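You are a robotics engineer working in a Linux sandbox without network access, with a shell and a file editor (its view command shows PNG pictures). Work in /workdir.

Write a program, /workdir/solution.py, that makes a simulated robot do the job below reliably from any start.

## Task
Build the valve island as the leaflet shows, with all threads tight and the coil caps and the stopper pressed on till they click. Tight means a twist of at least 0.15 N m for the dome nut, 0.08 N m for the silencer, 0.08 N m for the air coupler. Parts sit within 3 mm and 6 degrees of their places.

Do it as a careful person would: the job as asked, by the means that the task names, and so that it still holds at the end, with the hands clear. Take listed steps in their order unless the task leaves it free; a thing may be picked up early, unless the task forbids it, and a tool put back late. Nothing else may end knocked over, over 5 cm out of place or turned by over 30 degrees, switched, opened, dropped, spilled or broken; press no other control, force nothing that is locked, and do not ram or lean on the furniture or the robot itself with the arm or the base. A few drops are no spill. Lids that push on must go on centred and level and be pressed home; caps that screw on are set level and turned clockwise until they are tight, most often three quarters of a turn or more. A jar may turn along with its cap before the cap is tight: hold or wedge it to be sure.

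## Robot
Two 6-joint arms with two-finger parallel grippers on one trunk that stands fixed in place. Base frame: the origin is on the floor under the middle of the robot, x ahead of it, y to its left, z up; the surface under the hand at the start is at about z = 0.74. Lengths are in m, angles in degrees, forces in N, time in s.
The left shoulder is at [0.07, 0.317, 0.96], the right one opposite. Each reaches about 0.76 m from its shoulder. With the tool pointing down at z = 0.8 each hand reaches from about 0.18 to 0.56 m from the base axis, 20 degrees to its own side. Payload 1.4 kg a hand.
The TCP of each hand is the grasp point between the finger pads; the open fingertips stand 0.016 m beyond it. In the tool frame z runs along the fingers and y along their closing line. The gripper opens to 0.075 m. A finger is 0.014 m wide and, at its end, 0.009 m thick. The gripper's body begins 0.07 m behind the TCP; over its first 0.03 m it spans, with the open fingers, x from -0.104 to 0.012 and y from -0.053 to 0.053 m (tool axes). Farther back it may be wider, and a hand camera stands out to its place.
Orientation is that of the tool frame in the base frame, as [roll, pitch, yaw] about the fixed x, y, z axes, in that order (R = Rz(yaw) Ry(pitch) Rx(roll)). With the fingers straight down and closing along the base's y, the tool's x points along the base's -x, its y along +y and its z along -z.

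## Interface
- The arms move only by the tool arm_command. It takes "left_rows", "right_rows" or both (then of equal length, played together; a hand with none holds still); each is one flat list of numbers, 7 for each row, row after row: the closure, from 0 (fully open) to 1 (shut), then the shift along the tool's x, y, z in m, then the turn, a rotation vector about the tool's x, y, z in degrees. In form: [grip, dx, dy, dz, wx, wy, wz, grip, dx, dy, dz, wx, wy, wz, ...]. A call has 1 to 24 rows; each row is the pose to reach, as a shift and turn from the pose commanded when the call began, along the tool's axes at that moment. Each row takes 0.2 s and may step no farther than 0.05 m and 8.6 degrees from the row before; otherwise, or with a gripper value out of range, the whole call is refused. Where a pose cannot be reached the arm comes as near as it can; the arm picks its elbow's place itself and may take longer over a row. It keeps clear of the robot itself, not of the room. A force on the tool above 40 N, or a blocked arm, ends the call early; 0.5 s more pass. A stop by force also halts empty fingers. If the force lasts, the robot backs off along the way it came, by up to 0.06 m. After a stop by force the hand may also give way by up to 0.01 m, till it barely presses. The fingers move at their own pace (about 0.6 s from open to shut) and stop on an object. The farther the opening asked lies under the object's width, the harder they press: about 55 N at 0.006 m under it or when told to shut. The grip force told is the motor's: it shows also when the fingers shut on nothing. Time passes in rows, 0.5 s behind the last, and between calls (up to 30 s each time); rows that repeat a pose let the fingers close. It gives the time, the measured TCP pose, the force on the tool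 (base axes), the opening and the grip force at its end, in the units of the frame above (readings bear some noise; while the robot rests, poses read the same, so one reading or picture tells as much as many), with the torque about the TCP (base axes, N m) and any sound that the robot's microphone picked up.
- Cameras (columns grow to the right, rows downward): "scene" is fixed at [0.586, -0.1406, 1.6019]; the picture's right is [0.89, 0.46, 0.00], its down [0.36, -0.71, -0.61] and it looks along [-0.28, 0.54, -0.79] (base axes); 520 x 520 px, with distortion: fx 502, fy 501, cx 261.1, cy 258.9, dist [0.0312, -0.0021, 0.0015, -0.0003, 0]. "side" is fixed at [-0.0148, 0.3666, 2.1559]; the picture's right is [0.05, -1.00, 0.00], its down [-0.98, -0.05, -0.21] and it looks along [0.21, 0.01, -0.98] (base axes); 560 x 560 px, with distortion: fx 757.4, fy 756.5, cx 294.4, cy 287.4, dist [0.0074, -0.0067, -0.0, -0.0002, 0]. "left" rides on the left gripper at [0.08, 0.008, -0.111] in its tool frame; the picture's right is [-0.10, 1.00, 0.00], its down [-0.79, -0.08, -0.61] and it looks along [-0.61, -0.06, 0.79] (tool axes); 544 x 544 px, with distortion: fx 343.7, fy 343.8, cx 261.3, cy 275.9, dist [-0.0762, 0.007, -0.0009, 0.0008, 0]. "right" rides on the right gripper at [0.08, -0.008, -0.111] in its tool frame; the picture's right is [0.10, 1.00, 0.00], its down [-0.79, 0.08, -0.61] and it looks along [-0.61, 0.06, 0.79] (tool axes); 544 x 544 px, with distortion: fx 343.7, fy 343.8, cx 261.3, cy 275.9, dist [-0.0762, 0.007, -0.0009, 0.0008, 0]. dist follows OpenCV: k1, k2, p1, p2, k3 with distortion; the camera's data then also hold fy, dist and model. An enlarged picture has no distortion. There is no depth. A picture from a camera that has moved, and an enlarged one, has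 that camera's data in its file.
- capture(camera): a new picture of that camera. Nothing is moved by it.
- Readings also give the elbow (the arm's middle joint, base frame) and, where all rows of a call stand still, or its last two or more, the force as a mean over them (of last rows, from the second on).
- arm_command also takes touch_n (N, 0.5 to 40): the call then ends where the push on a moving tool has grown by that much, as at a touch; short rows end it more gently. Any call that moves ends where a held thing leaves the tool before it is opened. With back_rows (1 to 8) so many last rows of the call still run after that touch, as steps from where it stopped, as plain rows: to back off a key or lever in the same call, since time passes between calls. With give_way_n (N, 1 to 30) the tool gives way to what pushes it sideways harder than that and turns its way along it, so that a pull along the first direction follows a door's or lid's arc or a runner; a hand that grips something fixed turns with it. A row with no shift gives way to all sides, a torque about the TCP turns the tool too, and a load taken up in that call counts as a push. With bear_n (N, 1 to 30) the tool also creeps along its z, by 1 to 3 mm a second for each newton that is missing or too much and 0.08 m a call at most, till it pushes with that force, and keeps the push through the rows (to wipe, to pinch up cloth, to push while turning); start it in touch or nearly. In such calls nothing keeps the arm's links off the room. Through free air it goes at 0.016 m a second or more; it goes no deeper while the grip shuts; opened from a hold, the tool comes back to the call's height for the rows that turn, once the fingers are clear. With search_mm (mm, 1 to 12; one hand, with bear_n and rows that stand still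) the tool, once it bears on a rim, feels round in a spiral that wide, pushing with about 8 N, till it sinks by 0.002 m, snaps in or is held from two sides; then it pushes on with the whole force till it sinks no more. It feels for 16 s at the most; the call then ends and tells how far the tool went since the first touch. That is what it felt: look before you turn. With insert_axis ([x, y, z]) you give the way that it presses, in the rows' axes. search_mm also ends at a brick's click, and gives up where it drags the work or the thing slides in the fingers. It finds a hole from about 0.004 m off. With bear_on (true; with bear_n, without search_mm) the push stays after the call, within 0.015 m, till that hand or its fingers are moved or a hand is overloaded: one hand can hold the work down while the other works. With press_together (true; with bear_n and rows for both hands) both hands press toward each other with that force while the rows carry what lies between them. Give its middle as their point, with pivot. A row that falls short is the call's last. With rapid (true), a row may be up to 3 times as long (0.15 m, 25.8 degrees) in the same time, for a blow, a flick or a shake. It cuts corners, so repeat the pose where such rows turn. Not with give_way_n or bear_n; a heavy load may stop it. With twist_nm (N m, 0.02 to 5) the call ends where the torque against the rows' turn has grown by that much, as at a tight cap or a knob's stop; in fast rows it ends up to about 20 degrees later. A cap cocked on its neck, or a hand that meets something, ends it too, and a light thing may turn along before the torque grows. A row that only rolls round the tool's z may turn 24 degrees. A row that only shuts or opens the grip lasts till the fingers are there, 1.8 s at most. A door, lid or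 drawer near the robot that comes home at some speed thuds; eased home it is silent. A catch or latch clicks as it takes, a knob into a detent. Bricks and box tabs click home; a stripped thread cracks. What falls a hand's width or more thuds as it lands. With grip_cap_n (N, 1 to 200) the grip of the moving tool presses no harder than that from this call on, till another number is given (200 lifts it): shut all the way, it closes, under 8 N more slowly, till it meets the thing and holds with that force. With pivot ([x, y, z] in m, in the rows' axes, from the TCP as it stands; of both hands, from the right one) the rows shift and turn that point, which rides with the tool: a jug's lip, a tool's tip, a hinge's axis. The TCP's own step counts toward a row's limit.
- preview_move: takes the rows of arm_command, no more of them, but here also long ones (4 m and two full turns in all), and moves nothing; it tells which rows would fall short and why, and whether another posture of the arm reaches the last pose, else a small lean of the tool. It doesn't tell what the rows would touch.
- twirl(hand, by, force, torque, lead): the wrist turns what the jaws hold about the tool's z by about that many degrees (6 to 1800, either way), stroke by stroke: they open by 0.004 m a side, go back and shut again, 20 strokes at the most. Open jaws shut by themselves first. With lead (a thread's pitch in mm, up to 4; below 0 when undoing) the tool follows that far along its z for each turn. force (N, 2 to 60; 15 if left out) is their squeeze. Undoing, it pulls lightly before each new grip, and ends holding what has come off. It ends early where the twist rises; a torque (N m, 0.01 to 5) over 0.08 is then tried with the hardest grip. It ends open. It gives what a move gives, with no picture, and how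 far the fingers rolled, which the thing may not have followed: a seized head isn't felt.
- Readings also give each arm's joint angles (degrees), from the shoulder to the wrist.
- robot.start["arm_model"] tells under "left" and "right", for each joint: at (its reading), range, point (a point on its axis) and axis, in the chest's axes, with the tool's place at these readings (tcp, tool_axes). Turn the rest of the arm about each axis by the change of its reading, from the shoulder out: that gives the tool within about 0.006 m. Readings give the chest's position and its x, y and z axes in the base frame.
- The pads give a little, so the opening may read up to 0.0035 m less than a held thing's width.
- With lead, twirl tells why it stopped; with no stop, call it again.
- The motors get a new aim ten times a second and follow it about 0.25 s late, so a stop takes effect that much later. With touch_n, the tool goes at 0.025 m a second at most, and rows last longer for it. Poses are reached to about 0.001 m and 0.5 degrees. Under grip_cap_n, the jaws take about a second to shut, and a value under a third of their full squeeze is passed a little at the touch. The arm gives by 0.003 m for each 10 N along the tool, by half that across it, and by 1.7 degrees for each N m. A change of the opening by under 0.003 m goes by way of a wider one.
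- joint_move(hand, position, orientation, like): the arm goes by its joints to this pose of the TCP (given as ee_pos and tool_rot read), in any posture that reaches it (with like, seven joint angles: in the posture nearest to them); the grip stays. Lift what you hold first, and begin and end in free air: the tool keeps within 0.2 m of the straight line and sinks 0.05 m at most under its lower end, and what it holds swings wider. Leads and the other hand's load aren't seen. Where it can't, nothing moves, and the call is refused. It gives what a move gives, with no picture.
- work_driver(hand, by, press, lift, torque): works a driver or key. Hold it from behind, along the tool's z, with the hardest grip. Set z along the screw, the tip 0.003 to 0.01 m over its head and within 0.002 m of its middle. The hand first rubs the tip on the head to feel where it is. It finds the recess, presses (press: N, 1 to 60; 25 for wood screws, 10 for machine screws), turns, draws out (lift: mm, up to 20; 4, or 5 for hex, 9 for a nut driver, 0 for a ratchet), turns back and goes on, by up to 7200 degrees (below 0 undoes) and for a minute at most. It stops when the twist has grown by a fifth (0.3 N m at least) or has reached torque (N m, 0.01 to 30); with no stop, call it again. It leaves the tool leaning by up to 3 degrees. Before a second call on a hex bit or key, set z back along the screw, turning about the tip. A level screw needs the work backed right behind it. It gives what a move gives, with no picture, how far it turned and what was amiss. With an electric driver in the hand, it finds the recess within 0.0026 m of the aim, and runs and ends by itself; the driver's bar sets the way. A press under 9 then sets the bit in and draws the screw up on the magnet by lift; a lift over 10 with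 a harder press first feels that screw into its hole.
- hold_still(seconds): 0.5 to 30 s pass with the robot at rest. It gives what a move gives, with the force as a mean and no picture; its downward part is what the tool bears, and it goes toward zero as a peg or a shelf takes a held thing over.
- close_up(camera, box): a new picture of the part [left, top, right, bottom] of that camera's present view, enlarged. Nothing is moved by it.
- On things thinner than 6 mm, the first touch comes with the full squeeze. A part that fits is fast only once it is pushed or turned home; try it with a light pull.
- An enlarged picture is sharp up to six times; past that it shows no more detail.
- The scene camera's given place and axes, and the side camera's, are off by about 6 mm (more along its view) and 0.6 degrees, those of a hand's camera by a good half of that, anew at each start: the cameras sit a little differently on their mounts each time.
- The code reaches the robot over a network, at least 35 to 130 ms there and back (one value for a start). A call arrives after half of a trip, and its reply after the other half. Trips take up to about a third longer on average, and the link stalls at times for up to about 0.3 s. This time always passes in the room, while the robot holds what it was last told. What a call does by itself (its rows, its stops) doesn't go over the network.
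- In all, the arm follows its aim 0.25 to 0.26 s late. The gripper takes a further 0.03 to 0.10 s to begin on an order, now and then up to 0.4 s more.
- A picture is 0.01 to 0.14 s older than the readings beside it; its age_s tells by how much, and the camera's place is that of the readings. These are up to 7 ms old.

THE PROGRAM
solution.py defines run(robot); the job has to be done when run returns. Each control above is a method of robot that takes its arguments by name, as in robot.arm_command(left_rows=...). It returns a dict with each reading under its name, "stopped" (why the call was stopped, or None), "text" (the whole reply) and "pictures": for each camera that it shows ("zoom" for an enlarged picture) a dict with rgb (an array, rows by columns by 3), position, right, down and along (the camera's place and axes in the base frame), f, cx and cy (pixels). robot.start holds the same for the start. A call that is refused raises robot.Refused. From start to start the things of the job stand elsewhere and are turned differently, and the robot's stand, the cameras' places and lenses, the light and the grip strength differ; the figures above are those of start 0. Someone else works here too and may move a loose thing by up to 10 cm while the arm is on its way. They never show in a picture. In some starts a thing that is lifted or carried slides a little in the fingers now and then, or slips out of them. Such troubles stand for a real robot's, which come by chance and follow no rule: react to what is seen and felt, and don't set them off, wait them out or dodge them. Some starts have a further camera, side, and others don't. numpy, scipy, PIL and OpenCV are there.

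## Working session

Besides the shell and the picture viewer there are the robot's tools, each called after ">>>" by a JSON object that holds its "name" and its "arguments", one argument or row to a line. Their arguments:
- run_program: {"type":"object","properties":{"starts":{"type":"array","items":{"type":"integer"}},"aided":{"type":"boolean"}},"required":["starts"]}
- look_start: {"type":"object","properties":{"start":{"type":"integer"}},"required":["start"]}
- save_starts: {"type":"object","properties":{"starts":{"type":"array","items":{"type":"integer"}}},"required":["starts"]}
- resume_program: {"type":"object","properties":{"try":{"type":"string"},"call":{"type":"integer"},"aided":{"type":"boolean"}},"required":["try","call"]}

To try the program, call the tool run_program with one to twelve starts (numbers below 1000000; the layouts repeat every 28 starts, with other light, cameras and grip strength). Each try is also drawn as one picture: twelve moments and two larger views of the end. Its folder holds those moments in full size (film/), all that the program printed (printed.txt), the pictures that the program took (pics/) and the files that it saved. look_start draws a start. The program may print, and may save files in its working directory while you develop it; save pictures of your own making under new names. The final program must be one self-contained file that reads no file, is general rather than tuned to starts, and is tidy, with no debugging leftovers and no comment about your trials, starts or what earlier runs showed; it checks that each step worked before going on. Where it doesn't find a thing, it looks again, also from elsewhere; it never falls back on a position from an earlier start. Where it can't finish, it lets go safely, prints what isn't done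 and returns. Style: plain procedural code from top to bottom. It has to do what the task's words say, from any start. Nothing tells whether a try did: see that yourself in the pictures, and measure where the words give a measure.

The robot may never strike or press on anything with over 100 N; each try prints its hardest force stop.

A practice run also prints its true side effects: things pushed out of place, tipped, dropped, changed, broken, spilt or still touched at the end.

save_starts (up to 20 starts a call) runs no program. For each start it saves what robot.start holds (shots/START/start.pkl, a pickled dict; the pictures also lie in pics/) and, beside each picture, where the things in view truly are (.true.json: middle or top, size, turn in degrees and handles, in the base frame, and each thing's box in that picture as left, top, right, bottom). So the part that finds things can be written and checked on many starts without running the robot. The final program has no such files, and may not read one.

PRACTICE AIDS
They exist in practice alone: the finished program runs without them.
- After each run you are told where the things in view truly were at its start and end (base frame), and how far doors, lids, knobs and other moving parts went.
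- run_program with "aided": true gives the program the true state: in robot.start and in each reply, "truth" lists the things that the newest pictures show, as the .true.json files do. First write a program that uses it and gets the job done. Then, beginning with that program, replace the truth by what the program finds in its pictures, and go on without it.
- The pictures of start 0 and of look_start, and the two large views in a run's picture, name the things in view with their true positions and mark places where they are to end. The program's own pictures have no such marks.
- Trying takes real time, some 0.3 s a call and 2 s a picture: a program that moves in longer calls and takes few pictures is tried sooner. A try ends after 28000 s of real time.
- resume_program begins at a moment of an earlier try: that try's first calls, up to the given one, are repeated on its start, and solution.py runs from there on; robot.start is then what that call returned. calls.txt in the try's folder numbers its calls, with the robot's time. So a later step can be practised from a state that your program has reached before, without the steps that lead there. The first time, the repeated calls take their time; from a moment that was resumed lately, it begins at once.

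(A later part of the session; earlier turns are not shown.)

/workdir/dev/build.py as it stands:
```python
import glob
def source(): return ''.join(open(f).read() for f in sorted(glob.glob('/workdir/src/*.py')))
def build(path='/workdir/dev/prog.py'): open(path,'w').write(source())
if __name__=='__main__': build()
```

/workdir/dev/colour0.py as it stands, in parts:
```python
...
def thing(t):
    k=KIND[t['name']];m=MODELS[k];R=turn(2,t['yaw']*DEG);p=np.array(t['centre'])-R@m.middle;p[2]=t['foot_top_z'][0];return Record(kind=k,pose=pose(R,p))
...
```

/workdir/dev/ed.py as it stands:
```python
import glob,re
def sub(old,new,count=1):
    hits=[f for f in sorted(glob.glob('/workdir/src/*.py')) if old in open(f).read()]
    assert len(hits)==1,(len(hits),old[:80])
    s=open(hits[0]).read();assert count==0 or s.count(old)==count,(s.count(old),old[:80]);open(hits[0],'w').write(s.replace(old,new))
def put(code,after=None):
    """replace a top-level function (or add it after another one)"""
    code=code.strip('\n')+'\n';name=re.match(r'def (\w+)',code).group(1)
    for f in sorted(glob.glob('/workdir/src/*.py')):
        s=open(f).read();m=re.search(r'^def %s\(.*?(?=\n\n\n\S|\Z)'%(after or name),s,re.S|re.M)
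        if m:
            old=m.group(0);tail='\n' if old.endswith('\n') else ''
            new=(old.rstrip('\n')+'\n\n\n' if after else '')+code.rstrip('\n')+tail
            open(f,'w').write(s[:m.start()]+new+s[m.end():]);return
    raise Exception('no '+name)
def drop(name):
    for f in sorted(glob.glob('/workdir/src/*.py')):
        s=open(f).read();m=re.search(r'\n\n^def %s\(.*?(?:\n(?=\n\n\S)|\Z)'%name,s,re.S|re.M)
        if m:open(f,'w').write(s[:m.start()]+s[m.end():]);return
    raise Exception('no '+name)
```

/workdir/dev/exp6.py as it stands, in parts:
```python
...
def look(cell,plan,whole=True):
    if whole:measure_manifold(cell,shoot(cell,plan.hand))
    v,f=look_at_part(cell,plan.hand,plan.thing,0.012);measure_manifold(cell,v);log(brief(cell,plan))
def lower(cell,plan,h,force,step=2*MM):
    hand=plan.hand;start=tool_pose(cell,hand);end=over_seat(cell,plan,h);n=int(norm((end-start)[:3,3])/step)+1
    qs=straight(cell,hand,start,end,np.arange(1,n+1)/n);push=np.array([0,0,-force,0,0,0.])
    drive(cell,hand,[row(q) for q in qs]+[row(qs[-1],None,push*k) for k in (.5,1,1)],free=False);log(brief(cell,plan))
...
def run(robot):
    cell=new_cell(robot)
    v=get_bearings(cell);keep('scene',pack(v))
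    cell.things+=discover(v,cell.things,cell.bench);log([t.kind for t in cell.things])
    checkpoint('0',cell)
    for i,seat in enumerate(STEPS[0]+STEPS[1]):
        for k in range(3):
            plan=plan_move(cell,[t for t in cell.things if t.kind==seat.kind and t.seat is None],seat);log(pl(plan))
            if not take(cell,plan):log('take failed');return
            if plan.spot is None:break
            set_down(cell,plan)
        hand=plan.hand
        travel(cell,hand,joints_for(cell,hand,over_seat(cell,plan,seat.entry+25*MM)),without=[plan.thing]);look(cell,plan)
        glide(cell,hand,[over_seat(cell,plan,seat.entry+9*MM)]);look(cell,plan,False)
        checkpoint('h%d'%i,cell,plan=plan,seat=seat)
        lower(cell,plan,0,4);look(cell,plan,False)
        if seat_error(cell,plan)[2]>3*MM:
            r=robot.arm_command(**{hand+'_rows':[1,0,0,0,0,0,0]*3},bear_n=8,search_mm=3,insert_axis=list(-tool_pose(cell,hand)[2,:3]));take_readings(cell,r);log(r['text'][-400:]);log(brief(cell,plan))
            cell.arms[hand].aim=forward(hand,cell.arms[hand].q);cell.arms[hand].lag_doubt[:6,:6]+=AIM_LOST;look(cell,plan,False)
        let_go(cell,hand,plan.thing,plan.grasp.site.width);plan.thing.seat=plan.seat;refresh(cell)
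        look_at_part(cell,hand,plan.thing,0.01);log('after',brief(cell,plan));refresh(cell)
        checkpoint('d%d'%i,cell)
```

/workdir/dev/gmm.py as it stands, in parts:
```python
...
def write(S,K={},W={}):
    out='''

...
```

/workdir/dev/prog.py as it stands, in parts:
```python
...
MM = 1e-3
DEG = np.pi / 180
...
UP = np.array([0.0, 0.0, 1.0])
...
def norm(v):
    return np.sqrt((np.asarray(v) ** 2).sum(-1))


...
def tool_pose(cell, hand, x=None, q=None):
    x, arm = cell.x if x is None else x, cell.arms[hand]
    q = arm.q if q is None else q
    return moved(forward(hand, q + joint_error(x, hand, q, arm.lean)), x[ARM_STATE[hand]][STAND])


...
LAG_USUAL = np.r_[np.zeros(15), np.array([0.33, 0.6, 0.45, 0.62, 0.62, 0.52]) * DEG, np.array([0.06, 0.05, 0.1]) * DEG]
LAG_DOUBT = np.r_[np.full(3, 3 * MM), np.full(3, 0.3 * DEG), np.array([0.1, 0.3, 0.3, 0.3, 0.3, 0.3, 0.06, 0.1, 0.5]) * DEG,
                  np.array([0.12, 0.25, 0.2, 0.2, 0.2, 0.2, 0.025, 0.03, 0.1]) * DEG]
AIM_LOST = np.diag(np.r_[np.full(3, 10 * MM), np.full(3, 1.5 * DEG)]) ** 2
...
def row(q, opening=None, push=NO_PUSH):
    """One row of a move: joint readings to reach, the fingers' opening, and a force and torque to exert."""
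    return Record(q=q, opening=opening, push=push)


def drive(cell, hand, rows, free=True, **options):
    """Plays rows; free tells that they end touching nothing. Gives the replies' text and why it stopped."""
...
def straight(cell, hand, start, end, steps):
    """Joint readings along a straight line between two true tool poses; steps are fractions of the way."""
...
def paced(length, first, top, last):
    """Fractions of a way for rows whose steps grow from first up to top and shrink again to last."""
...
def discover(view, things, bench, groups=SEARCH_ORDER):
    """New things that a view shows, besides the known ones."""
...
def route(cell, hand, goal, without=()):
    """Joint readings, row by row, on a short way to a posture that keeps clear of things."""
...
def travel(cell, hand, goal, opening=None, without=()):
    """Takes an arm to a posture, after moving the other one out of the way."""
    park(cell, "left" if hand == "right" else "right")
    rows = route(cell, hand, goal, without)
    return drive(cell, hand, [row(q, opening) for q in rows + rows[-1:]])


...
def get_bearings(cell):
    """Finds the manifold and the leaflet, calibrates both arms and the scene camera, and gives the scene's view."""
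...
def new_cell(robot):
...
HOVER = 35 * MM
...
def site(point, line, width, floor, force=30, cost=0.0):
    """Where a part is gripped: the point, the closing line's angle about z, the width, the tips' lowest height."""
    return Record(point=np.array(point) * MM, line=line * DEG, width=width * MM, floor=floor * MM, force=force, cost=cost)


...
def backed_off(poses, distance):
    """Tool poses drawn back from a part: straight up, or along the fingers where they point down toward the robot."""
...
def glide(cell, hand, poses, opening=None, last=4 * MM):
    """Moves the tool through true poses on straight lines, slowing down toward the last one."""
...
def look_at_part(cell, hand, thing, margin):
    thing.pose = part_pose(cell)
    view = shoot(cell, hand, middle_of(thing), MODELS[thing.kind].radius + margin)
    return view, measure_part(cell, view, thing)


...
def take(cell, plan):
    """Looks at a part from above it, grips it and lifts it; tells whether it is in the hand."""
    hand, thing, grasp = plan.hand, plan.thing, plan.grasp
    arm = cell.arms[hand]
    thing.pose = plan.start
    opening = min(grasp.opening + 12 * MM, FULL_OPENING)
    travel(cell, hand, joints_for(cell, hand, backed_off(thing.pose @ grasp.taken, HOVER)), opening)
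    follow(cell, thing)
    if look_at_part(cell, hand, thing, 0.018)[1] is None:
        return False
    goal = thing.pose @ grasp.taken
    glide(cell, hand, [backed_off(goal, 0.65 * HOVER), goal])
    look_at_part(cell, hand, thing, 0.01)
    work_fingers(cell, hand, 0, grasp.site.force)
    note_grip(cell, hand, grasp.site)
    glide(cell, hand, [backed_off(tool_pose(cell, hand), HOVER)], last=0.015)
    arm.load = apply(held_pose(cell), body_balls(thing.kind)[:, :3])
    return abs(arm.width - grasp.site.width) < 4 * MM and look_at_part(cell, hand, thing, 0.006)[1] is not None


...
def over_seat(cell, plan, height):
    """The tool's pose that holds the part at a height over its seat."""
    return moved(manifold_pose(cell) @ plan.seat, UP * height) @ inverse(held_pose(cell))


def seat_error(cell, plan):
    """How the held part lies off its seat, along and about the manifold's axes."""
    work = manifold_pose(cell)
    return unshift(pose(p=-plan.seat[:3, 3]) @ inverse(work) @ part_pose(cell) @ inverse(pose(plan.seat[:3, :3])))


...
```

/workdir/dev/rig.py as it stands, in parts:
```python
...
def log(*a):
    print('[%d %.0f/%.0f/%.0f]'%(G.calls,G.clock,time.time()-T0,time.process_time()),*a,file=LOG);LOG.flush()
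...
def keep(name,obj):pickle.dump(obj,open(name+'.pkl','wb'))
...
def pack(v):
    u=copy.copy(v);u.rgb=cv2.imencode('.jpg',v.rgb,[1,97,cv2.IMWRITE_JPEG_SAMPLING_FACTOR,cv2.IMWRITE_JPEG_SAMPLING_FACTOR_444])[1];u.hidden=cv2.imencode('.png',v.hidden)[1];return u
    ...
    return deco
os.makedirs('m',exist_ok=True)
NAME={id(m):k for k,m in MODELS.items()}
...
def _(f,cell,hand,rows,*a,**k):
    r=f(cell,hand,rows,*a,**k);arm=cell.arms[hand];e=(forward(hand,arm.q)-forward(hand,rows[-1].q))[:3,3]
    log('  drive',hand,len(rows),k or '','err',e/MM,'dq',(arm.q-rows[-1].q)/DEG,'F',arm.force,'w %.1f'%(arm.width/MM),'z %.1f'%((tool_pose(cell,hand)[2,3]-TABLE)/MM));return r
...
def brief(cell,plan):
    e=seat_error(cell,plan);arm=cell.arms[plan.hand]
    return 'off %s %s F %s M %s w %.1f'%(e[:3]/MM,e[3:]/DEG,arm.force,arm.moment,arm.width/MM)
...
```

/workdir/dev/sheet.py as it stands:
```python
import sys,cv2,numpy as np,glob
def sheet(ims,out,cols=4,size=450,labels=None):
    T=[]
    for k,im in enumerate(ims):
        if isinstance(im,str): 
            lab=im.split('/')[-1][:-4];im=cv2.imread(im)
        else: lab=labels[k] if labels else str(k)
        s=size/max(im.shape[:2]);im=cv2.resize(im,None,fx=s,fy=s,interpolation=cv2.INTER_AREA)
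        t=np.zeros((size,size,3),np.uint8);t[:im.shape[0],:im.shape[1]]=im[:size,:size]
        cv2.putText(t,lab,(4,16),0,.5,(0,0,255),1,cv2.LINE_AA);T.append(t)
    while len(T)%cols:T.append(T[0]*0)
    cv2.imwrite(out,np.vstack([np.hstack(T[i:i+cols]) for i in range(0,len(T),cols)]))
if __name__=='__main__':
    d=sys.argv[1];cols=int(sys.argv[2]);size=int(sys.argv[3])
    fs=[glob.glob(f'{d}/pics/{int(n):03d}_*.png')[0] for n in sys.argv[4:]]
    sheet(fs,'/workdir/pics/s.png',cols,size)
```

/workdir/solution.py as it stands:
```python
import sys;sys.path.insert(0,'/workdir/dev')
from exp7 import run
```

```bash
cd /workdir; cat > dev/t.py <<'EOF'
from util import *
import re
txt=open('/workdir/runs/013_start24/texts.txt').read();calls=re.split(r'^\d+ arm_command',txt,flags=re.M)[1:]
g=lambda c,k:np.array(eval(re.search(k+r': (\[.*?\]|[\d.]+)',c).group(1)))
seq=[]
for o in range(6):seq+=[[-20,-40],[10,20,28,34,38,40],[-4,-8],[0]]
for prof in ([10,20,30,40],[10,20,28,34,38,40],[10,20,26,30,32,34,36,37,38,39,40]):
    for k in range(2):seq+=[[-20,-40],prof,[0],[0]*10,[3],[3],[2,4,6],[-12]]
c0=calls[1];p0=g(c0,'left_ee_pos');t=g(c0,'clock');z=0;last=p0
for s,c in zip(seq,calls[2:]):
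    z+=s[-1];p=g(c,'left_ee_pos');dt=g(c,'clock')-t-.2*len(s)-.5;t=g(c,'clock')
    print('%3d %s e %s mv %.1f rot %s F %s'%(s[-1],'T' if dt>.7 else ' ',(p-(p0-[0,0,z*MM]))/MM,(p-last)[2]/MM,g(c,'left_tool_rot')[:2],g(c,'left_ft_force')[2]));last=p
EOF
OMP_NUM_THREADS=1 python dev/t.py | awk 'NR<=8||NR>=33&&NR<=68'; tail -3 runs/013_start24/texts.txt; sed -n '/^47 /,/^48 /p' runs/013_start24/texts.txt | grep -v -E '^(left|right|chest)'
```

```text
-40   e [10.8  1.1 -4.6] mv 35.4 rot [-179.     1.1] F -0.2
 40   e [9.9 1.3 7.1] mv -28.3 rot [-179.1    1.4] F 0.3
 -8   e [ 7.4  0.5 -1.5] mv -0.6 rot [-179.2    0.7] F 0.6
  0   e [ 7.1  0.5 -1.4] mv 0.1 rot [-179.2    0.8] F 0.1
-40   e [ 8.   0.9 -7. ] mv 34.4 rot [-179.1    0.3] F -1.2
 40 T e [ 7.3  0.6 -4.3] mv -37.3 rot [-179.1    0.6] F 0.8
 -8 T e [ 7.1  2.7 -1.6] mv 10.7 rot [-179.2    0.5] F -0.2
  0   e [ 4.7  2.4 -1.9] mv -0.3 rot [-179.3    0.3] F -0.3
-40   e [ 7.7  1.5 -9.5] mv 39.8 rot [-179.1    1.1] F -0.7
 40   e [ 6.6  1.8 -1.6] mv -32.1 rot [-179.3    0. ] F 0.2
  0   e [ 6.9  1.9 -1.7] mv -0.1 rot [-179.3    0.1] F 0.1
  0   e [ 6.8  1.9 -1.9] mv -0.2 rot [-179.3    0.1] F 0.7
  3   e [ 7.4  2.1 -3.9] mv -5.0 rot [-179.4    0.1] F 0.9
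  3 T e [ 8.4  1.7 -4.6] mv -3.7 rot [-179.4    0.2] F 0.7
  6   e [ 8.3  2.3 -2.6] mv -4.0 rot [-179.2    0.4] F 1.4
-12   e [  5.7   0.3 -11.5] mv 3.1 rot [-179.3   -0.1] F -0.7
-40   e [ 9.1  1.8 -6.8] mv 44.7 rot [-179.1    1.7] F -0.6
 40   e [ 5.9  1.4 -6.1] mv -39.3 rot [-179.3   -0.1] F 0.2
  0   e [ 6.   1.4 -6.3] mv -0.2 rot [-179.3   -0.1] F -0.3
  0 T e [ 5.1  2.4 -5.2] mv 1.1 rot [-179.3   -0.2] F -1.0
  3 T e [ 5.4  2.7 -2.5] mv -0.3 rot [-179.2   -0.1] F 0.5
  3 T e [ 6.3  1.9 -5.6] mv -6.1 rot [-179.2   -0.1] F 0.4
  6 T e [ 5.1  1.4 -6.3] mv -6.7 rot [-179.2   -0.2] F 0.3
-12 T e [ 7.9  2.3 -2.7] mv 15.6 rot [-179.3    0.3] F -0.8
-40   e [12.3  4.8  5.1] mv 47.8 rot [-179.     2.4] F -1.2
 40 T e [ 6.9  2.9 -7.9] mv -53.0 rot [-179.4   -0.7] F -0.1
  0 T e [ 7.1  2.9 -8.1] mv -0.2 rot [-179.4   -0.7] F -0.3
  0 T e [ 7.6  2.3 -3.3] mv 4.8 rot [-179.3   -0.1] F -0.2
  3 T e [9.4 2.5 0.7] mv 1.0 rot [-179.3    0.1] F 0.4
  3 T e [ 8.2  1.6 -5.5] mv -9.2 rot [-179.4   -0.5] F 0.2
  6   e [ 8.6  1.7 -5. ] mv -5.5 rot [-179.3   -0.2] F 0.3
-12   e [  4.1   0.9 -14.5] mv 2.5 rot [-179.4   -0.9] F -0.7
-40   e [ 10.8   1.9 -11.1] mv 43.4 rot [-179.2    1.1] F -0.9
 40   e [ 7.9  2.3 -6.5] mv -35.4 rot [-179.3   -0.3] F -0.3
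  0   e [ 8.   2.3 -6.6] mv -0.1 rot [-179.3   -0.3] F 0.4
  0   e [ 7.9  2.3 -6.6] mv 0.0 rot [-179.3   -0.3] F 0.1
  3   e [ 6.5  0.7 -8. ] mv -4.4 rot [-179.4   -0.7] F 0.9
  3   e [ 7.4  1.8 -6.3] mv -1.3 rot [-179.4   -0.6] F 0.3
  6   e [ 6.8  2.3 -8.1] mv -7.8 rot [-179.4   -0.6] F 0.7
-12   e [  5.1   2.1 -14.7] mv 5.4 rot [-179.4   -0.9] F -1.0
-40   e [11.7  3.  -6.5] mv 48.2 rot [-179.1    1.7] F -0.1
 40   e [ 6.3  1.5 -5.4] mv -38.9 rot [-179.3   -0.4] F 0.6
  0   e [ 6.5  1.5 -5.5] mv -0.1 rot [-179.3   -0.3] F 0.7
  0   e [ 6.4  1.5 -5.6] mv -0.1 rot [-179.3   -0.3] F 1.4
left joints allow a turn about the tool's z of: [130.0, -110.0]
chest position: [0.0, 0.0005, 0.9591]
chest axes: [[1.0, 0.0, 0.0], [0.0, 1.0, 0.0], [0.0, 0.0, 1.0]]
47 arm_command {'left_rows': 1} 
 clock: 70.2
48 arm_command {'left_rows': 1} 
```

```bash
cd /workdir; cat > dev/t.py <<'EOF'
from ed import *
sub('''LAG_DOUBT = np.r_[np.full(3, 3 * MM), np.full(3, 0.3 * DEG), np.array([0.1, 0.3, 0.3, 0.3, 0.3, 0.3, 0.06, 0.1, 0.5]) * DEG,
                  np.array([0.12, 0.25, 0.2, 0.2, 0.2, 0.2, 0.025, 0.03, 0.1]) * DEG]''','''LAG_DOUBT = np.r_[np.full(3, 5 * MM), np.full(3, 0.5 * DEG), np.array([0.1, 0.3, 0.3, 0.3, 0.3, 0.3, 0.06, 0.1, 0.5]) * DEG,
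                  np.array([0.12, 0.35, 0.25, 0.2, 0.2, 0.2, 0.03, 0.04, 0.1]) * DEG]''')
sub('''    rows = route(cell, hand, goal, without)
    return drive(cell, hand, [row(q, opening) for q in rows + rows[-1:]])''','''    *rows, last = [cell.arms[hand].q] + route(cell, hand, goal, without)
    rows = rows[1:] + [last + (rows[-1] - last) * k for k in (0.45, 0.15, 0, 0)]
    return drive(cell, hand, [row(q, opening) for q in rows])''')
sub('''    glide(cell, hand, [backed_off(goal, 0.65 * HOVER), goal])
    look_at_part(cell, hand, thing, 0.01)
''','''    glide(cell, hand, [backed_off(goal, 0.75 * HOVER), backed_off(goal, 11 * MM)])
    look_at_part(cell, hand, thing, 0.01)
    goal = thing.pose @ grasp.taken
    if grasp.site.floor:
        glide(cell, hand, [goal])
    else:
        bear_down(cell, hand, goal, 3)
''')
put('''
def bear_down(cell, hand, goal, force):
    """Lowers the tool slowly to a pose, and presses down there."""
    start = tool_pose(cell, hand)
    postures = straight(cell, hand, start, goal, paced(norm((goal - start)[:3, 3]), 3 * MM, 4 * MM, 3 * MM))
    push = np.r_[-force * UP, 0, 0, 0]
    return drive(cell, hand, [row(q) for q in postures] + [row(postures[-1], push=push * k) for k in (0.5, 1, 1)], free=False)
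''','glide')
EOF
OMP_NUM_THREADS=1 python dev/t.py
python - <<'EOF'
s=open('/workdir/dev/rig.py').read()
s=s.replace("    r=f(cell,hand,rows,*a,**k);arm=cell.arms[hand];e=","    arm=cell.arms[hand];b=dict(hand=hand,q0=arm.q,aim0=arm.aim,lag0=arm.lag.copy(),lean0=arm.lean,t0=cell.clock,rows=[(r.q,r.push) for r in rows],opt=k,load=len(arm.load))\n    r=f(cell,hand,rows,*a,**k);pickle.dump(dict(b,q1=arm.q,aim1=arm.aim,lag1=arm.lag.copy(),t1=cell.clock,F=arm.force),DRIVES);DRIVES.flush();e=")
s=s.replace("os.makedirs('m'","DRIVES=open('drives.pkl','wb');os.makedirs('m'")
open('/workdir/dev/rig.py','w').write(s)
s=open('/workdir/dev/exp6.py').read()
s=s.replace("""    cell=new_cell(robot)
    v=get_bearings(cell);keep('scene',pack(v))
    cell.things+=discover(v,cell.things,cell.bench);log([t.kind for t in cell.things])
""","""    cell=new_cell(robot)
    v=get_bearings(cell);keep('scene',pack(v))
    cell.things+=discover(v,cell.things,cell.bench);log(len(cell.things))
""").replace("lower(cell,plan,0,4);look","bear_down(cell,hand,over_seat(cell,plan,seat.entry-4*MM),3);log(brief(cell,plan));look")
s=s.replace("if seat_error(cell,plan)[2]>3*MM:","if seat_error(cell,plan)[2]<seat.entry-2*MM:bear_down(cell,hand,over_seat(cell,plan,0),4);look(cell,plan,False)\n        else:")
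open('/workdir/dev/exp6.py','w').write(s)
EOF
sed -i 's/exp7/exp6/' solution.py
```

```text
(no output)
```

>>> {"name": "run_program", "arguments": {
  "starts": [24]
}}

```text
start 24: the program ran to its end; ended at 292 s after 178 calls; force stops 0; side effects: none; picture: runs/014_start24/film.png
truly, at the start (base frame, m): valve manifold middle [0.361, 0.357, 0.776], turned -89.0 degrees; valve gasket middle [0.38, 0.531, 0.741], turned 81.0 degrees; air valve middle [0.483, 0.692, 0.764], turned 18.0 degrees; solenoid coil middle [0.259, 0.499, 0.753], turned 61.0 degrees; valve gasket middle [0.462, 0.484, 0.741], turned -73.0 degrees; air valve middle [0.493, 0.574, 0.764], turned 39.0 degrees; solenoid coil middle [0.443, 0.092, 0.753], turned 119.0 degrees; valve gasket middle [0.354, 0.742, 0.741], turned -104.0 degrees; air valve middle [0.654, 0.415, 0.764], turned 162.0 degrees; solenoid coil middle [0.41, 0.169, 0.753], turned -164.0 degrees; clamp bar middle [0.329, 0.633, 0.75], turned 7.0 degrees; coil cap middle [0.28, 0.211, 0.747], turned -160.0 degrees; coil cap middle [0.467, 0.012, 0.747], turned 76.0 degrees; coil cap middle [0.289, 0.029, 0.747], turned 169.0 degrees; dome nut middle [0.508, 0.184, 0.746], turned -71.0 degrees; dome nut middle [0.303, 0.167, 0.746], turned 45.0 degrees
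truly, at the end (base frame, m): valve manifold middle [0.361, 0.357, 0.776], turned -89.0 degrees; valve gasket middle [0.349, 0.357, 0.765], turned 91.0 degrees; air valve middle [0.361, 0.357, 0.791], turned -89.0 degrees; solenoid coil middle [0.259, 0.499, 0.753], turned 61.0 degrees; valve gasket middle [0.347, 0.402, 0.765], turned 91.0 degrees; air valve middle [0.361, 0.402, 0.791], turned -89.0 degrees; solenoid coil middle [0.443, 0.092, 0.753], turned 119.0 degrees; valve gasket middle [0.349, 0.311, 0.765], turned -89.0 degrees; air valve middle [0.356, 0.324, 0.796], turned -108.0 degrees; solenoid coil middle [0.41, 0.169, 0.753], turned -164.0 degrees; clamp bar middle [0.329, 0.633, 0.75], turned 7.0 degrees; coil cap middle [0.28, 0.211, 0.747], turned -160.0 degrees; coil cap middle [0.467, 0.012, 0.747], turned 76.0 degrees; coil cap middle [0.289, 0.029, 0.747], turned 169.0 degrees; dome nut middle [0.508, 0.184, 0.746], turned -71.0 degrees; dome nut middle [0.303, 0.167, 0.746], turned 45.0 degrees
```

```bash
cd /workdir; sed -n '/CHECKPOINT 0/,$p' runs/014_start24/log.txt | cut -d']' -f2- | cut -c1-190 | head -90
```

```text
 CHECKPOINT 0 33
 plan gasket left cost 4.0 site [0.  0.  1.5] tilt 0 
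   drive left 10  err [ 3.05 -2.39  0.68] dq [-0.31 -0.04 -0.14 -0.22 -0.32  0.16] F [-0.1 -1.1  1.1] w 59.8 z 52.3
   measure 12 gasket OK q 0.82 sup 330 strain 2.7 moved [-0.4   2.67  3.02] [0.51 0.13 0.05]
   drive left 7  err [-0.2  -1.52  0.29] dq [-0.1  -0.25  0.36 -0.18 -0.2   0.04] F [-1.6 -0.6  0.8] w 59.8 z 27.3
   measure 13 gasket OK q 0.80 sup 402 strain 3.0 moved [-1.07 -0.32  0.56] [0.07 0.08 0.09]
   drive left 7 {'free': False} err [-0.56 -1.61 -0.32] dq [-0.09  0.07 -0.11  0.36 -0.21  0.16] F [-0.5 -1.   6.9] w 59.8 z 15.9
   drive left 4  err [ 1.3  -1.02 -0.09] dq [-0.17  0.35 -0.63  0.49 -0.02  0.12] F [ 0.8  0.6 -0.5] w 47.4 z 50.7
   measure 14 gasket OK q 0.77 sup 318 strain 0.8 moved [ 0.56  0.05 -0.42] [-0.03  0.07 -0.03]
   drive left 29  err [-5.63 -1.97 -6.85] dq [ 0.24  0.    1.97 -1.7  -0.05  0.46] F [1.1 0.4 1.4] w 47.4 z 71.8
   measure 15 manifold OK q 0.72 sup 470 strain 3.1 moved [-1.34 -0.97 -0.44] [-0.07  0.16  0.04]
   measure 16 gasket OK q 0.75 sup 302 strain 0.4 moved [ 0.08  0.03 -0.14] [0.02 0.09 0.  ]
   measure 17 manifold OK q 0.77 sup 541 strain 2.2 moved [-0.02 -0.03 -0.08] [-0.02 -0.05  0.08]
 off [ 3.57 -4.53 31.  ] [ 0.08 -0.19  0.43] F [1.1 0.4 1.4] M [0.01 0.02 0.01] w 47.4
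   drive left 4  err [ 1.94 -0.61  0.01] dq [-0.19  0.2  -0.28  0.   -0.14  0.19] F [-0.8 -0.7  0.7] w 47.4 z 62.1
   measure 18 gasket OK q 0.74 sup 303 strain 0.2 moved [ 0.06  0.   -0.09] [ 0.03 -0.01  0.02]
   measure 19 manifold OK q 0.73 sup 382 strain 5.7 moved [-0.44  0.76  0.53] [ 0.16 -0.08  0.01]
 off [ 0.22  0.72 20.07] [-0.03 -0.09 -0.18] F [-0.8 -0.7  0.7] M [-0.03  0.03 -0.01] w 47.4
 CHECKPOINT h0 47
   drive left 8 {'free': False} err [-0.84  1.07 -3.22] dq [ 0.02  0.23  0.53 -1.    0.45  0.12] F [ 0.7 -0.2  1.1] w 47.4 z 45.9
 off [-1.02 -0.44  3.72] [0.09 0.5  0.09] F [ 0.7 -0.2  1.1] M [-0.02 -0.03  0.  ] w 47.4
   measure 20 gasket OK q 0.80 sup 296 strain 0.1 moved [ 0.02  0.   -0.03] [ 0.   -0.03  0.  ]
   measure 21 manifold OK q 0.69 sup 227 strain 9.8 moved [-1.38 -0.24  0.05] [-0.01  0.13  0.12]
 off [-0.55 -0.56  4.07] [0.03 0.35 0.02] F [ 0.7 -0.2  1.1] M [-0.02 -0.03  0.  ] w 47.4
   drive left 5 {'free': False} err [-0.68 -0.33 -2.13] dq [-0.1   0.23  0.26 -0.46  0.2   0.02] F [-0.4  0.3  4.7] w 47.4 z 40.2
   measure 22 gasket OK q 0.80 sup 234 strain 0.0 moved [ 0.    0.   -0.01] [ 0.03 -0.02  0.03]
   measure 23 manifold OK q 0.67 sup 243 strain 9.0 moved [-0.28 -1.17 -0.79] [-0.18  0.05  0.05]
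 off [-0.01  0.06 -0.51] [ 0.22  0.09 -0.1 ] F [-0.4  0.3  4.7] M [-0.04  0.16  0.02] w 47.4
   drive left 4  err [ 0.12  1.09 -0.45] dq [ 0.13 -0.07  0.21 -0.45  0.06 -0.15] F [-0.1  0.  -1.7] w 55.2 z 76.3
   measure 24 gasket OK q 0.81 sup 310 strain 2.8 moved [-0.61  1.46 -0.52] [0.22 0.04 0.01]
 after off [ 0.02  0.04 -0.47] [ 0.25  0.15 -0.08] F [-0.1  0.  -1.7] M [-0.02 -0.01  0.01] w 55.2
 CHECKPOINT d0 54
 plan gasket left cost 5.2 site [0.  0.  1.5] tilt 0 
   drive left 20  err [-0.02  1.57  0.07] dq [ 0.23 -0.04  0.01 -0.16 -0.2  -0.47] F [ 0.8 -0.1  0.8] w 35.7 z 51.4
   measure 25 gasket OK q 0.80 sup 293 strain 2.5 moved [ 1.25 -1.43  1.25] [-0.03 -0.2   0.09]
   drive left 7  err [-0.27  0.53  0.57] dq [ 0.1  -0.17  0.14 -0.13 -0.01  0.06] F [0.3 0.4 0.2] w 35.7 z 27.7
   measure 26 gasket OK q 0.77 sup 357 strain 5.5 moved [-0.68  1.06  0.65] [ 0.1  -0.09 -0.14]
   drive left 7 {'free': False} err [ 0.59 -3.17 -0.41] dq [-0.38  0.04  0.05  0.18 -0.04  0.35] F [ 0.  -0.3  4.1] w 35.7 z 15.9
   drive left 4  err [ 0.72  0.55 -0.21] dq [ 0.03  0.45 -0.73  0.56 -0.01  0.12] F [1.9 0.3 0.1] w 23.0 z 50.9
   measure 27 gasket OK q 0.77 sup 296 strain 4.3 moved [ 0.06 -1.84 -0.07] [0.01 0.04 0.1 ]
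   drive left 12  err [-1.74 -3.42 -1.16] dq [-0.4  -0.2   0.63 -0.34 -0.2   0.54] F [ 0.2 -0.2  1. ] w 23.0 z 77.4
   measure 28 manifold OK q 0.71 sup 548 strain 7.7 moved [ 0.35 -1.38 -1.5 ] [-0.2   0.04  0.09]
   measure 29 gasket OK q 0.82 sup 270 strain 0.3 moved [-0.01 -0.09 -0.15] [ 0.01 -0.01  0.03]
   measure 30 manifold OK q 0.66 sup 262 strain 4.9 moved [-0.13  0.17 -0.01] [ 0.   -0.01  0.07]
 off [ 2.7  -2.15 37.05] [ 0.15 -0.02  0.08] F [ 0.2 -0.2  1. ] M [ 0.    0.01 -0.01] w 23.0
   drive left 5  err [-0.05  0.32  1.14] dq [ 0.16 -0.17 -0.08  0.22 -0.09  0.26] F [ 0.1 -0.2 -0.2] w 23.0 z 63.2
   measure 31 gasket OK q 0.79 sup 261 strain 0.1 moved [-0.   -0.04 -0.06] [ 0.01 -0.02  0.  ]
   measure 32 manifold OK q 0.37 sup 169 strain 3.0 moved [-0.36  1.23  0.28] [0.18 0.04 0.01]
 off [-1.96 -1.28 22.17] [-0.1  -0.06  0.46] F [ 0.1 -0.2 -0.2] M [ 0.   -0.02  0.04] w 23.0
 CHECKPOINT h1 67
   drive left 8 {'free': False} err [-0.57  0.11 -4.77] dq [ 0.06  0.65  0.4  -1.03  0.02  0.24] F [ 0.5 -1.4  1.2] w 23.0 z 44.3
 off [-0.3  -0.34  2.15] [0.04 0.04 0.42] F [ 0.5 -1.4  1.2] M [-0.02 -0.02  0.03] w 23.0
   measure 33 gasket OK q 0.76 sup 235 strain 0.1 moved [0.   0.01 0.03] [ 0.04  0.01 -0.01]
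   measure 34 manifold OK q 0.56 sup 265 strain 5.5 moved [-0.53 -1.45 -0.44] [-0.25  0.04  0.04]
 off [-0.09 -0.5   2.82] [ 0.2  -0.06  0.35] F [ 0.5 -1.4  1.2] M [-0.02 -0.02  0.03] w 23.0
   drive left 4 {'free': False} err [ 0.89 -0.48 -1.14] dq [-0.05  0.18  0.03 -0.37 -0.09  0.17] F [-0.6 -0.3  4. ] w 23.0 z 41.0
   measure 35 gasket OK q 0.77 sup 237 strain 0.1 moved [0.   0.   0.01] [ 0.02  0.01 -0.01]
   measure 36 manifold OK q 0.52 sup 258 strain 0.9 moved [ 0.25  0.11 -0.06] [ 0.01 -0.01 -0.05]
 off [-0.42  0.19 -0.06] [0.24 0.09 0.08] F [-0.6 -0.3  4. ] M [-0.07  0.03 -0.02] w 23.0
   drive left 4  err [4.28 0.76 5.95] dq [-0.08  0.03 -1.67  1.58  0.16  0.02] F [ 0.3 -0.3 -0.3] w 32.1 z 86.7
   measure 37 gasket OK q 0.79 sup 315 strain 4.5 moved [-1.23  0.1  -0.02] [ 0.08  0.2  -0.09]
 after off [-0.39  0.18 -0.05] [0.18 0.08 0.03] F [ 0.3 -0.3 -0.3] M [ 0.02  0.02 -0.01] w 32.1
 CHECKPOINT d1 74
 plan gasket left cost 5.3 site [0.  0.  1.5] tilt 12 
   drive left 16  err [-7.09 -2.02 -4.42] dq [ 0.6  -1.39  3.71 -1.8  -0.12  0.38] F [-1.1 -1.8 -0.3] w 59.9 z 47.6
   measure 38 gasket OK q 0.81 sup 327 strain 7.6 moved [2.49 0.53 3.87] [ 0.07 -0.55 -0.62]
   drive left 7  err [1.05 1.19 4.43] dq [ 0.03 -0.7   0.43 -0.32 -0.15  0.24] F [-0.4  0.1  0.6] w 59.9 z 32.3
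   measure 39 gasket OK q 0.80 sup 396 strain 5.0 moved [0.18 0.69 1.35] [ 0.16 -0.16  0.13]
   drive left 8 {'free': False} err [-1.24 -0.67 -0.68] dq [ 0.09  0.17 -0.22  0.42  0.    0.17] F [-0.5 -0.4  3.7] w 59.9 z 16.6
   drive left 4  err [3.71 4.3  5.04] dq [-0.08  1.43 -3.91  1.83 -0.01  0.11] F [ 0.4 -1.  -2.3] w 47.4 z 55.6
   measure 40 gasket OK q 0.72 sup 298 strain 3.7 moved [-0.94  0.18 -1.3 ] [0.16 0.12 0.27]
   drive left 18  err [-6.48 -0.17 -7.23] dq [-0.05 -0.11  2.22 -2.02  0.18  0.23] F [-0.8 -0.4  0.5] w 47.4 z 72.5
   measure 41 manifold OK q 0.75 sup 434 strain 4.0 moved [-1.57 -0.09  0.62] [0.02 0.21 0.1 ]
   measure 42 gasket OK q 0.69 sup 287 strain 0.3 moved [ 0.11 -0.   -0.11] [ 0.08 -0.06  0.07]
   measure 43 manifold OK q 0.76 sup 641 strain 1.4 moved [-0.07 -0.02  0.09] [-0.01 -0.    0.01]
 off [ 0.03 -6.59 30.13] [-0.05  0.04  0.17] F [-0.8 -0.4  0.5] M [-0.01  0.03 -0.01] w 47.4
   drive left 4  err [-0.21 -0.05 -0.07] dq [-0.08 -0.07  0.11 -0.15  0.12 -0.32] F [-2.2 -0.8  0.1] w 47.4 z 62.8
   measure 44 gasket OK q 0.65 sup 263 strain 0.2 moved [ 0.09 -0.01 -0.09] [ 0.05 -0.04  0.03]
   measure 45 manifold OK q 0.71 sup 603 strain 7.5 moved [-0.92 -0.05 -0.35] [0.   0.12 0.09]
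 off [-0.78 -1.29 20.49] [-0.07  0.07 -0.44] F [-2.2 -0.8  0.1] M [-0.01 -0.01  0.02] w 47.4
 CHECKPOINT h2 87
   drive left 8 {'free': False} err [-0.31 -0.52 -2.49] dq [-0.03  0.64 -0.14 -0.15 -0.12 -0.18] F [ 0.  -0.9  0.8] w 47.4 z 47.5
 off [ 0.07 -0.1   4.62] [-0.31 -0.1  -0.15] F [ 0.  -0.9  0.8] M [-0.03  0.01  0.  ] w 47.4
   measure 46 gasket OK q 0.73 sup 227 strain 0.1 moved [ 0.01 -0.01 -0.02] [-0.01 -0.02 -0.01]
   measure 47 manifold OK q 0.61 sup 445 strain 0.7 moved [ 0.19 -0.05 -0.19] [-0.02 -0.01 -0.  ]
 off [-0.1  -0.63  5.53] [-0.31 -0.1  -0.14] F [ 0.  -0.9  0.8] M [-0.03  0.01  0.  ] w 47.4
   drive left 5 {'free': False} err [-0.16  0.19 -1.4 ] dq [ 0.1   0.46 -0.25  0.09 -0.1  -0.21] F [ 0.2 -0.3  5.3] w 47.4 z 41.6
   measure 48 gasket OK q 0.75 sup 206 strain 0.0 moved [ 0.01 -0.   -0.01] [-0.02  0.01 -0.02]
   measure 49 manifold OK q 0.63 sup 441 strain 10.7 moved [-1.   -0.86  0.1 ] [-0.09  0.1   0.08]
 off [-0.16 -0.55  0.18] [-0.07 -0.24 -0.18] F [ 0.2 -0.3  5.3] M [-0.03  0.18 -0.01] w 47.4
```

```bash
cd /workdir; sed -n '/CHECKPOINT d2/,$p' runs/014_start24/log.txt | cut -d']' -f2- | cut -c1-150 | grep -v -E '^   drive.*[0-9]  err|OK q 0.[5-9]' | head -70; cat dev/dims.py | head -40
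```

```text
 CHECKPOINT d2 94
 plan valve left cost 2.0 site [ 0.  3. 21.] tilt 0 
 off [-0.47 -0.04 32.99] [-0.27 -0.29  0.12] F [ 0.3  0.4 -0.2] M [-0.01  0.04  0.01] w 21.5
 off [-0.29 -0.62 18.39] [ 0.1  -0.16  0.09] F [-0.6  0.2 -1.1] M [-0.01  0.   -0.02] w 21.5
 CHECKPOINT h3 107
   drive left 8 {'free': False} err [ 0.7  -0.14 -3.3 ] dq [-0.04 -0.06  0.93 -1.64  0.01  0.22] F [ 0.3 -0.3  0.5] w 21.5 z 55.7
 off [-0.32  1.52  0.26] [0.87 0.26 0.2 ] F [ 0.3 -0.3  0.5] M [-0.04  0.06 -0.01] w 21.5
 off [0.16 0.56 0.39] [0.79 0.08 0.17] F [ 0.3 -0.3  0.5] M [-0.04  0.06 -0.01] w 21.5
   drive left 4 {'free': False} err [ 1.07 -1.33 -1.49] dq [-0.2   0.09  0.24 -0.61 -0.07  0.37] F [-2.4  0.1  2.2] w 21.5 z 53.8
 off [ 0.16  0.15 -0.98] [0.23 0.27 0.32] F [-2.4  0.1  2.2] M [-0.01 -0.08  0.02] w 21.5
 after off [ 0.17  0.16 -1.  ] [0.22 0.27 0.22] F [-0.1  0.7 -0.9] M [ 0.01 -0.01 -0.01] w 30.1
 CHECKPOINT d3 114
 plan valve left cost 6.5 site [ 0.  3. 21.] tilt 44 relay
 plan valve left cost 0.8 site [ 0.  3. 21.] tilt 12 
 off [ 0.23 -3.13 30.1 ] [-0.73  0.17  0.17] F [ 0.9  0.5 -1.4] M [ 0.    0.02 -0.01] w 21.0
 off [ 1.   -2.92 18.49] [ 0.19  0.02 -0.2 ] F [0.1 0.7 0.3] M [0.02 0.   0.02] w 21.0
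 CHECKPOINT h4 139
   drive left 8 {'free': False} err [ 1.28  1.04 -1.33] dq [ 0.12  0.31  0.02 -0.56  0.   -0.19] F [-0.4 -0.3  0.8] w 21.0 z 64.2
 off [-1.02  2.05  2.61] [ 0.35  0.12 -0.17] F [-0.4 -0.3  0.8] M [0.   0.01 0.  ] w 21.0
 off [0.21 0.66 2.39] [ 0.28 -0.01 -0.36] F [-0.4 -0.3  0.8] M [0.   0.01 0.  ] w 21.0
   drive left 4 {'free': False} err [ 1.24  0.69 -1.3 ] dq [ 0.07  0.35 -0.07 -0.43 -0.04 -0.24] F [ 0.2 -0.3  3. ] w 21.0 z 60.4
   measure 78 manifold OK q 0.44 sup 177 strain 6.2 moved [-0.22  1.62  0.71] [0.26 0.04 0.02]
 off [-1.43  0.29 -0.99] [-0.15 -0.13 -0.22] F [ 0.2 -0.3  3. ] M [-0.08  0.13  0.  ] w 21.0
 after off [-1.43  0.26 -0.89] [-0.05 -0.08 -0.22] F [ 0.3  1.2 -1.1] M [ 0.02  0.   -0.02] w 30.2
 CHECKPOINT d4 146
 plan valve left cost 9.1 site [ 0. 37. 40.] tilt 35 relay
 plan valve left cost 1.7 site [ 0.  3. 21.] tilt 0 
 off [ 2.22 -1.74 32.36] [-0.04 -0.47 -0.26] F [ 0.1 -0.4  0.6] M [0.   0.04 0.02] w 21.6
 off [-4.08 -2.22 17.7 ] [-0.    0.31  0.56] F [ 1.2 -0.4 -0.2] M [-0.03  0.02  0.04] w 21.6
 CHECKPOINT h5 171
   drive left 8 {'free': False} err [-3.85  1.96  2.54] dq [ 0.31 -1.07  0.91  0.09  0.19 -0.01] F [-0.7  0.1  5.8] w 21.6 z 62.3
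 off [-2.26 -3.9   6.45] [0.05 0.24 0.25] F [-0.7  0.1  5.8] M [-0.03 -0.08  0.03] w 21.6
 off [-3.56 -4.67  7.32] [0.2  0.34 0.34] F [-0.7  0.1  5.8] M [-0.03 -0.08  0.03] w 21.6
 ight_gripper_width: 0.0749
right_gripper_force: 0.0





, [0.0, 1.0, 0.0001], [-0.0001, -0.0001, 1.0]]
 off [-2.36 -4.04  6.54] [-0.89  0.03 -0.21] F [0.28 0.32 8.1 ] M [ 0.   -0.08  0.03] w 21.6
 off [-3.69 -5.54  8.4 ] [-0.71  0.18 -0.06] F [0.28 0.32 8.1 ] M [ 0.   -0.08  0.03] w 21.6
   measure 95 valve FAIL q 0.17 sup 64 strain -1.0 moved [0. 0. 0.] [0. 0. 0.]
 after off [-3.69 -5.54  8.4 ] [-0.71  0.18 -0.06] F [ 0.3  0.1 -1.8] M [-0.02 -0.03  0.01] w 30.3
 CHECKPOINT d5 178
 end
import sys,pickle;sys.path.insert(0,'/workdir/dev')
from eng0 import *;from data import *;from sheet import sheet
FIX[0]=16
from base0 import fk,joints
from cal2 import torque
CX,CT=pickle.load(open('dev/cal16.pkl','rb'))
def dome(r,z0,z1,stuff,n=3):
    t=np.linspace(0,1.25,n+1);return [cone(0,0,r*np.cos(a),r*np.cos(b),z0+(z1-z0)*np.sin(a)/np.sin(1.25),z0+(z1-z0)*np.sin(b)/np.sin(1.25),stuff) for a,b in zip(t,t[1:])]
M=dict(
coupler=(dict(tr=4.8,z1=7,af=17,z2=16,nr=8,z3=19,sr=11,z4=42,hr=5),lambda g:[cone(0,0,g.tr,g.tr,0,g.z1,0),hexagon(g.af,g.z1,g.z2,0),cone(0,0,g.nr,g.nr,g.z2,g.z3,0),cone(0,0,g.sr,g.sr,g.z3,g.z4,0,[(0,0,g.hr,30)])],(.27,.41),range(0,60,10)),
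silencer=(dict(tr=4.8,z1=8,af=17,z2=16,r0=7.5,r1=6.5,z3=36.5,r2=5,z4=38),lambda g:[cone(0,0,g.tr,g.tr,0,g.z1,0),hexagon(g.af,g.z1,g.z2,0),cone(0,0,g.r0,g.r1,g.z2,g.z3,0),cone(0,0,g.r1,g.r2,g.z3,g.z4,0)],(.278,.266),range(0,60,10)),
stopper=(dict(tr=4,z1=11,r=7.5,z2=27),lambda g:[cone(0,0,g.tr,g.tr,0,g.z1,0),cone(0,0,g.r,g.r,g.z1,g.z2,0)],(.579,.459),[0]),
nut=(dict(fr=7,z1=1.2,af=10,z2=9,r=4.4,z3=13),lambda g:[cone(0,0,g.fr,g.fr,0,g.z1,0),hexagon(g.af,g.z1,g.z2,0)]+dome(g.r,g.z2,g.z3,0),(.426,.347),range(0,60,10)),
coil=(dict(w=11,y0=-12,y1=12,h=26,aw=9,y2=24,a0=4,a1=22,hr=4.7),lambda g:[block(-g.w,g.w,g.y0,g.y1,0,g.h,0,[(0,0,g.hr,0)]),block(-g.aw,g.aw,g.y1,g.y2,g.a0,g.a1,0)],(.366,.154),[72]),
cap=(dict(r=9,h=12,r1=8,h1=13),lambda g:[cone(0,0,g.r,g.r,0,g.h,0),cone(0,0,g.r,g.r1,g.h,g.h1,0)],(.365,.076),[0]),
valve=(dict(w=11,l=24,h=31,bw=11,y1=50,bh=12,sy=37,sr=4.4,sh=48),lambda g:[block(-g.w,g.w,-g.l,g.l,0,g.h,0),block(-g.bw,g.bw,g.l,g.y1,0,g.bh,0),cone(0,g.sy,g.sr,g.sr,g.bh,g.sh,0)],(.474,.550),[110]),
gasket=(dict(w=12,l=24,h=3,r=3,s=2,d=18),lambda g:[block(-g.w,g.w,-g.l,g.l,0,g.h,0,[(0,y,g.r,0) for y in(-g.d,g.d)]+[(0,y,g.s,0) for y in(-8,0,8)])],(.495,.473),[156]),
bar=(dict(l=89,w=8,h=8,d=80,r=4),lambda g:[block(-g.l,g.l,-g.w,g.w,0,g.h,0,[(x,0,g.r,0) for x in(-g.d,g.d)])],(.608,.226),[85]),
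rest1=(dict(l=62,w=20,h=6,a=54,b=62,H=14),lambda g:[block(-g.l,g.l,-g.w,g.w,0,g.h,0),block(g.a,g.b,-g.w,g.w,g.h,g.H,0),block(-g.b,-g.a,-g.w,g.w,g.h,g.H,0)],(.477,.36),[88,90,92]),
rest2=(dict(l=60,w=25,h=6,a=52,b=60,H=10,m=4),lambda g:[block(-g.l,g.l,-g.w,g.w,0,g.h,0),block(g.a,g.b,-g.w,g.w,g.h,g.H,0),block(-g.b,-g.a,-g.w,g.w,g.h,g.H,0),block(-g.m,g.m,-g.w,g.w,g.h,g.H,0)],(.361,.597),[88,90,92]),
holder=(dict(l=92,w=20,h=16,d=24,e=72,r=5.5),lambda g:[block(-g.l,g.l,-g.w,g.w,0,g.h,0,[(x,0,g.r,5) for x in(-g.e,-g.d,g.d,g.e)])],(.555,.33),[88,90,92]),
manifold=(dict(th=26,pr=2.3,hr=5,pinr=2.4,pinh=10,postr=6,posth=32,studr=3,ly0=24,ly1=40,lh=3,lx=60,fr=8,fh=11,br=8,bh=14),lambda g:manifold(vars(g)),(.3555,.35),[-90.5]))
L=[d for d in load('runs/006_start16') if d['kind']=='pic' and d['box']];ims=[]
for name in sys.argv[1:]:
    g0,make,xy,yaws=M[name];keys=list(g0);V=[]
    for d in L:
        if d['name']==name or name=='manifold' and d['name'] in('post','fitting','pins','ledge'):
            if d['call']==50:continue
            v=view_of(pic(d));a=joints(d,'left');v.T=fk('left',a+CX[:6]+CX[12:18]*torque('left',a))@CT@shift(CX[6:12]);v.call=d['call']
            k=min(1,900/v.f[0]*np.linalg.norm(v.T[:3,3]-d['at'])/.15)
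            n=int(v.rgb.shape[0]*k);k=n/v.rgb.shape[0];v.rgb=cv2.resize(v.rgb,(n,n),interpolation=cv2.INTER_AREA);v.img=v.rgb.astype(np.float32);v.f=v.f*k;v.c=(v.c+.5)*k-.5;V.append(v)
    nk=len(keys);best=None
    for yaw in yaws:
        def model(x):return make(NS(**{k:g0[k]+x[i]*1e3 for i,k in enumerate(keys)}))
        def poses(x):
            P=pose(rz(yaw*D+x[nk+2]),[xy[0]+x[nk],xy[1]+x[nk+1],.74]);return [pose(np.eye(3),x[nk+3+3*i:nk+6+3*i])@inv(v.T)@P for i,v in enumerate(V)]
        x=np.zeros(nk+3+3*len(V));prior=np.diag(1/np.r_[[.003]*nk,.01,.01,.2,[.002,.002,.0007]*len(V)]**2)
        for i,v in enumerate(V):
            T=poses(x)[i];e=edges(v,T,model(x));gs=cv2.GaussianBlur(v.img,(0,0),2);gx=cv2.Sobel(gs,-1,1,0);gy=cv2.Sobel(gs,-1,0,1)
            R=.007*v.f[0]/T[2,3];o=np.stack(np.meshgrid(np.linspace(-R,R,41),np.linspace(-R,R,41)),-1).reshape(-1,1,2);px=e.px[None]+o
```

View /workdir/runs/014_start24/m/041_manifold.jpg

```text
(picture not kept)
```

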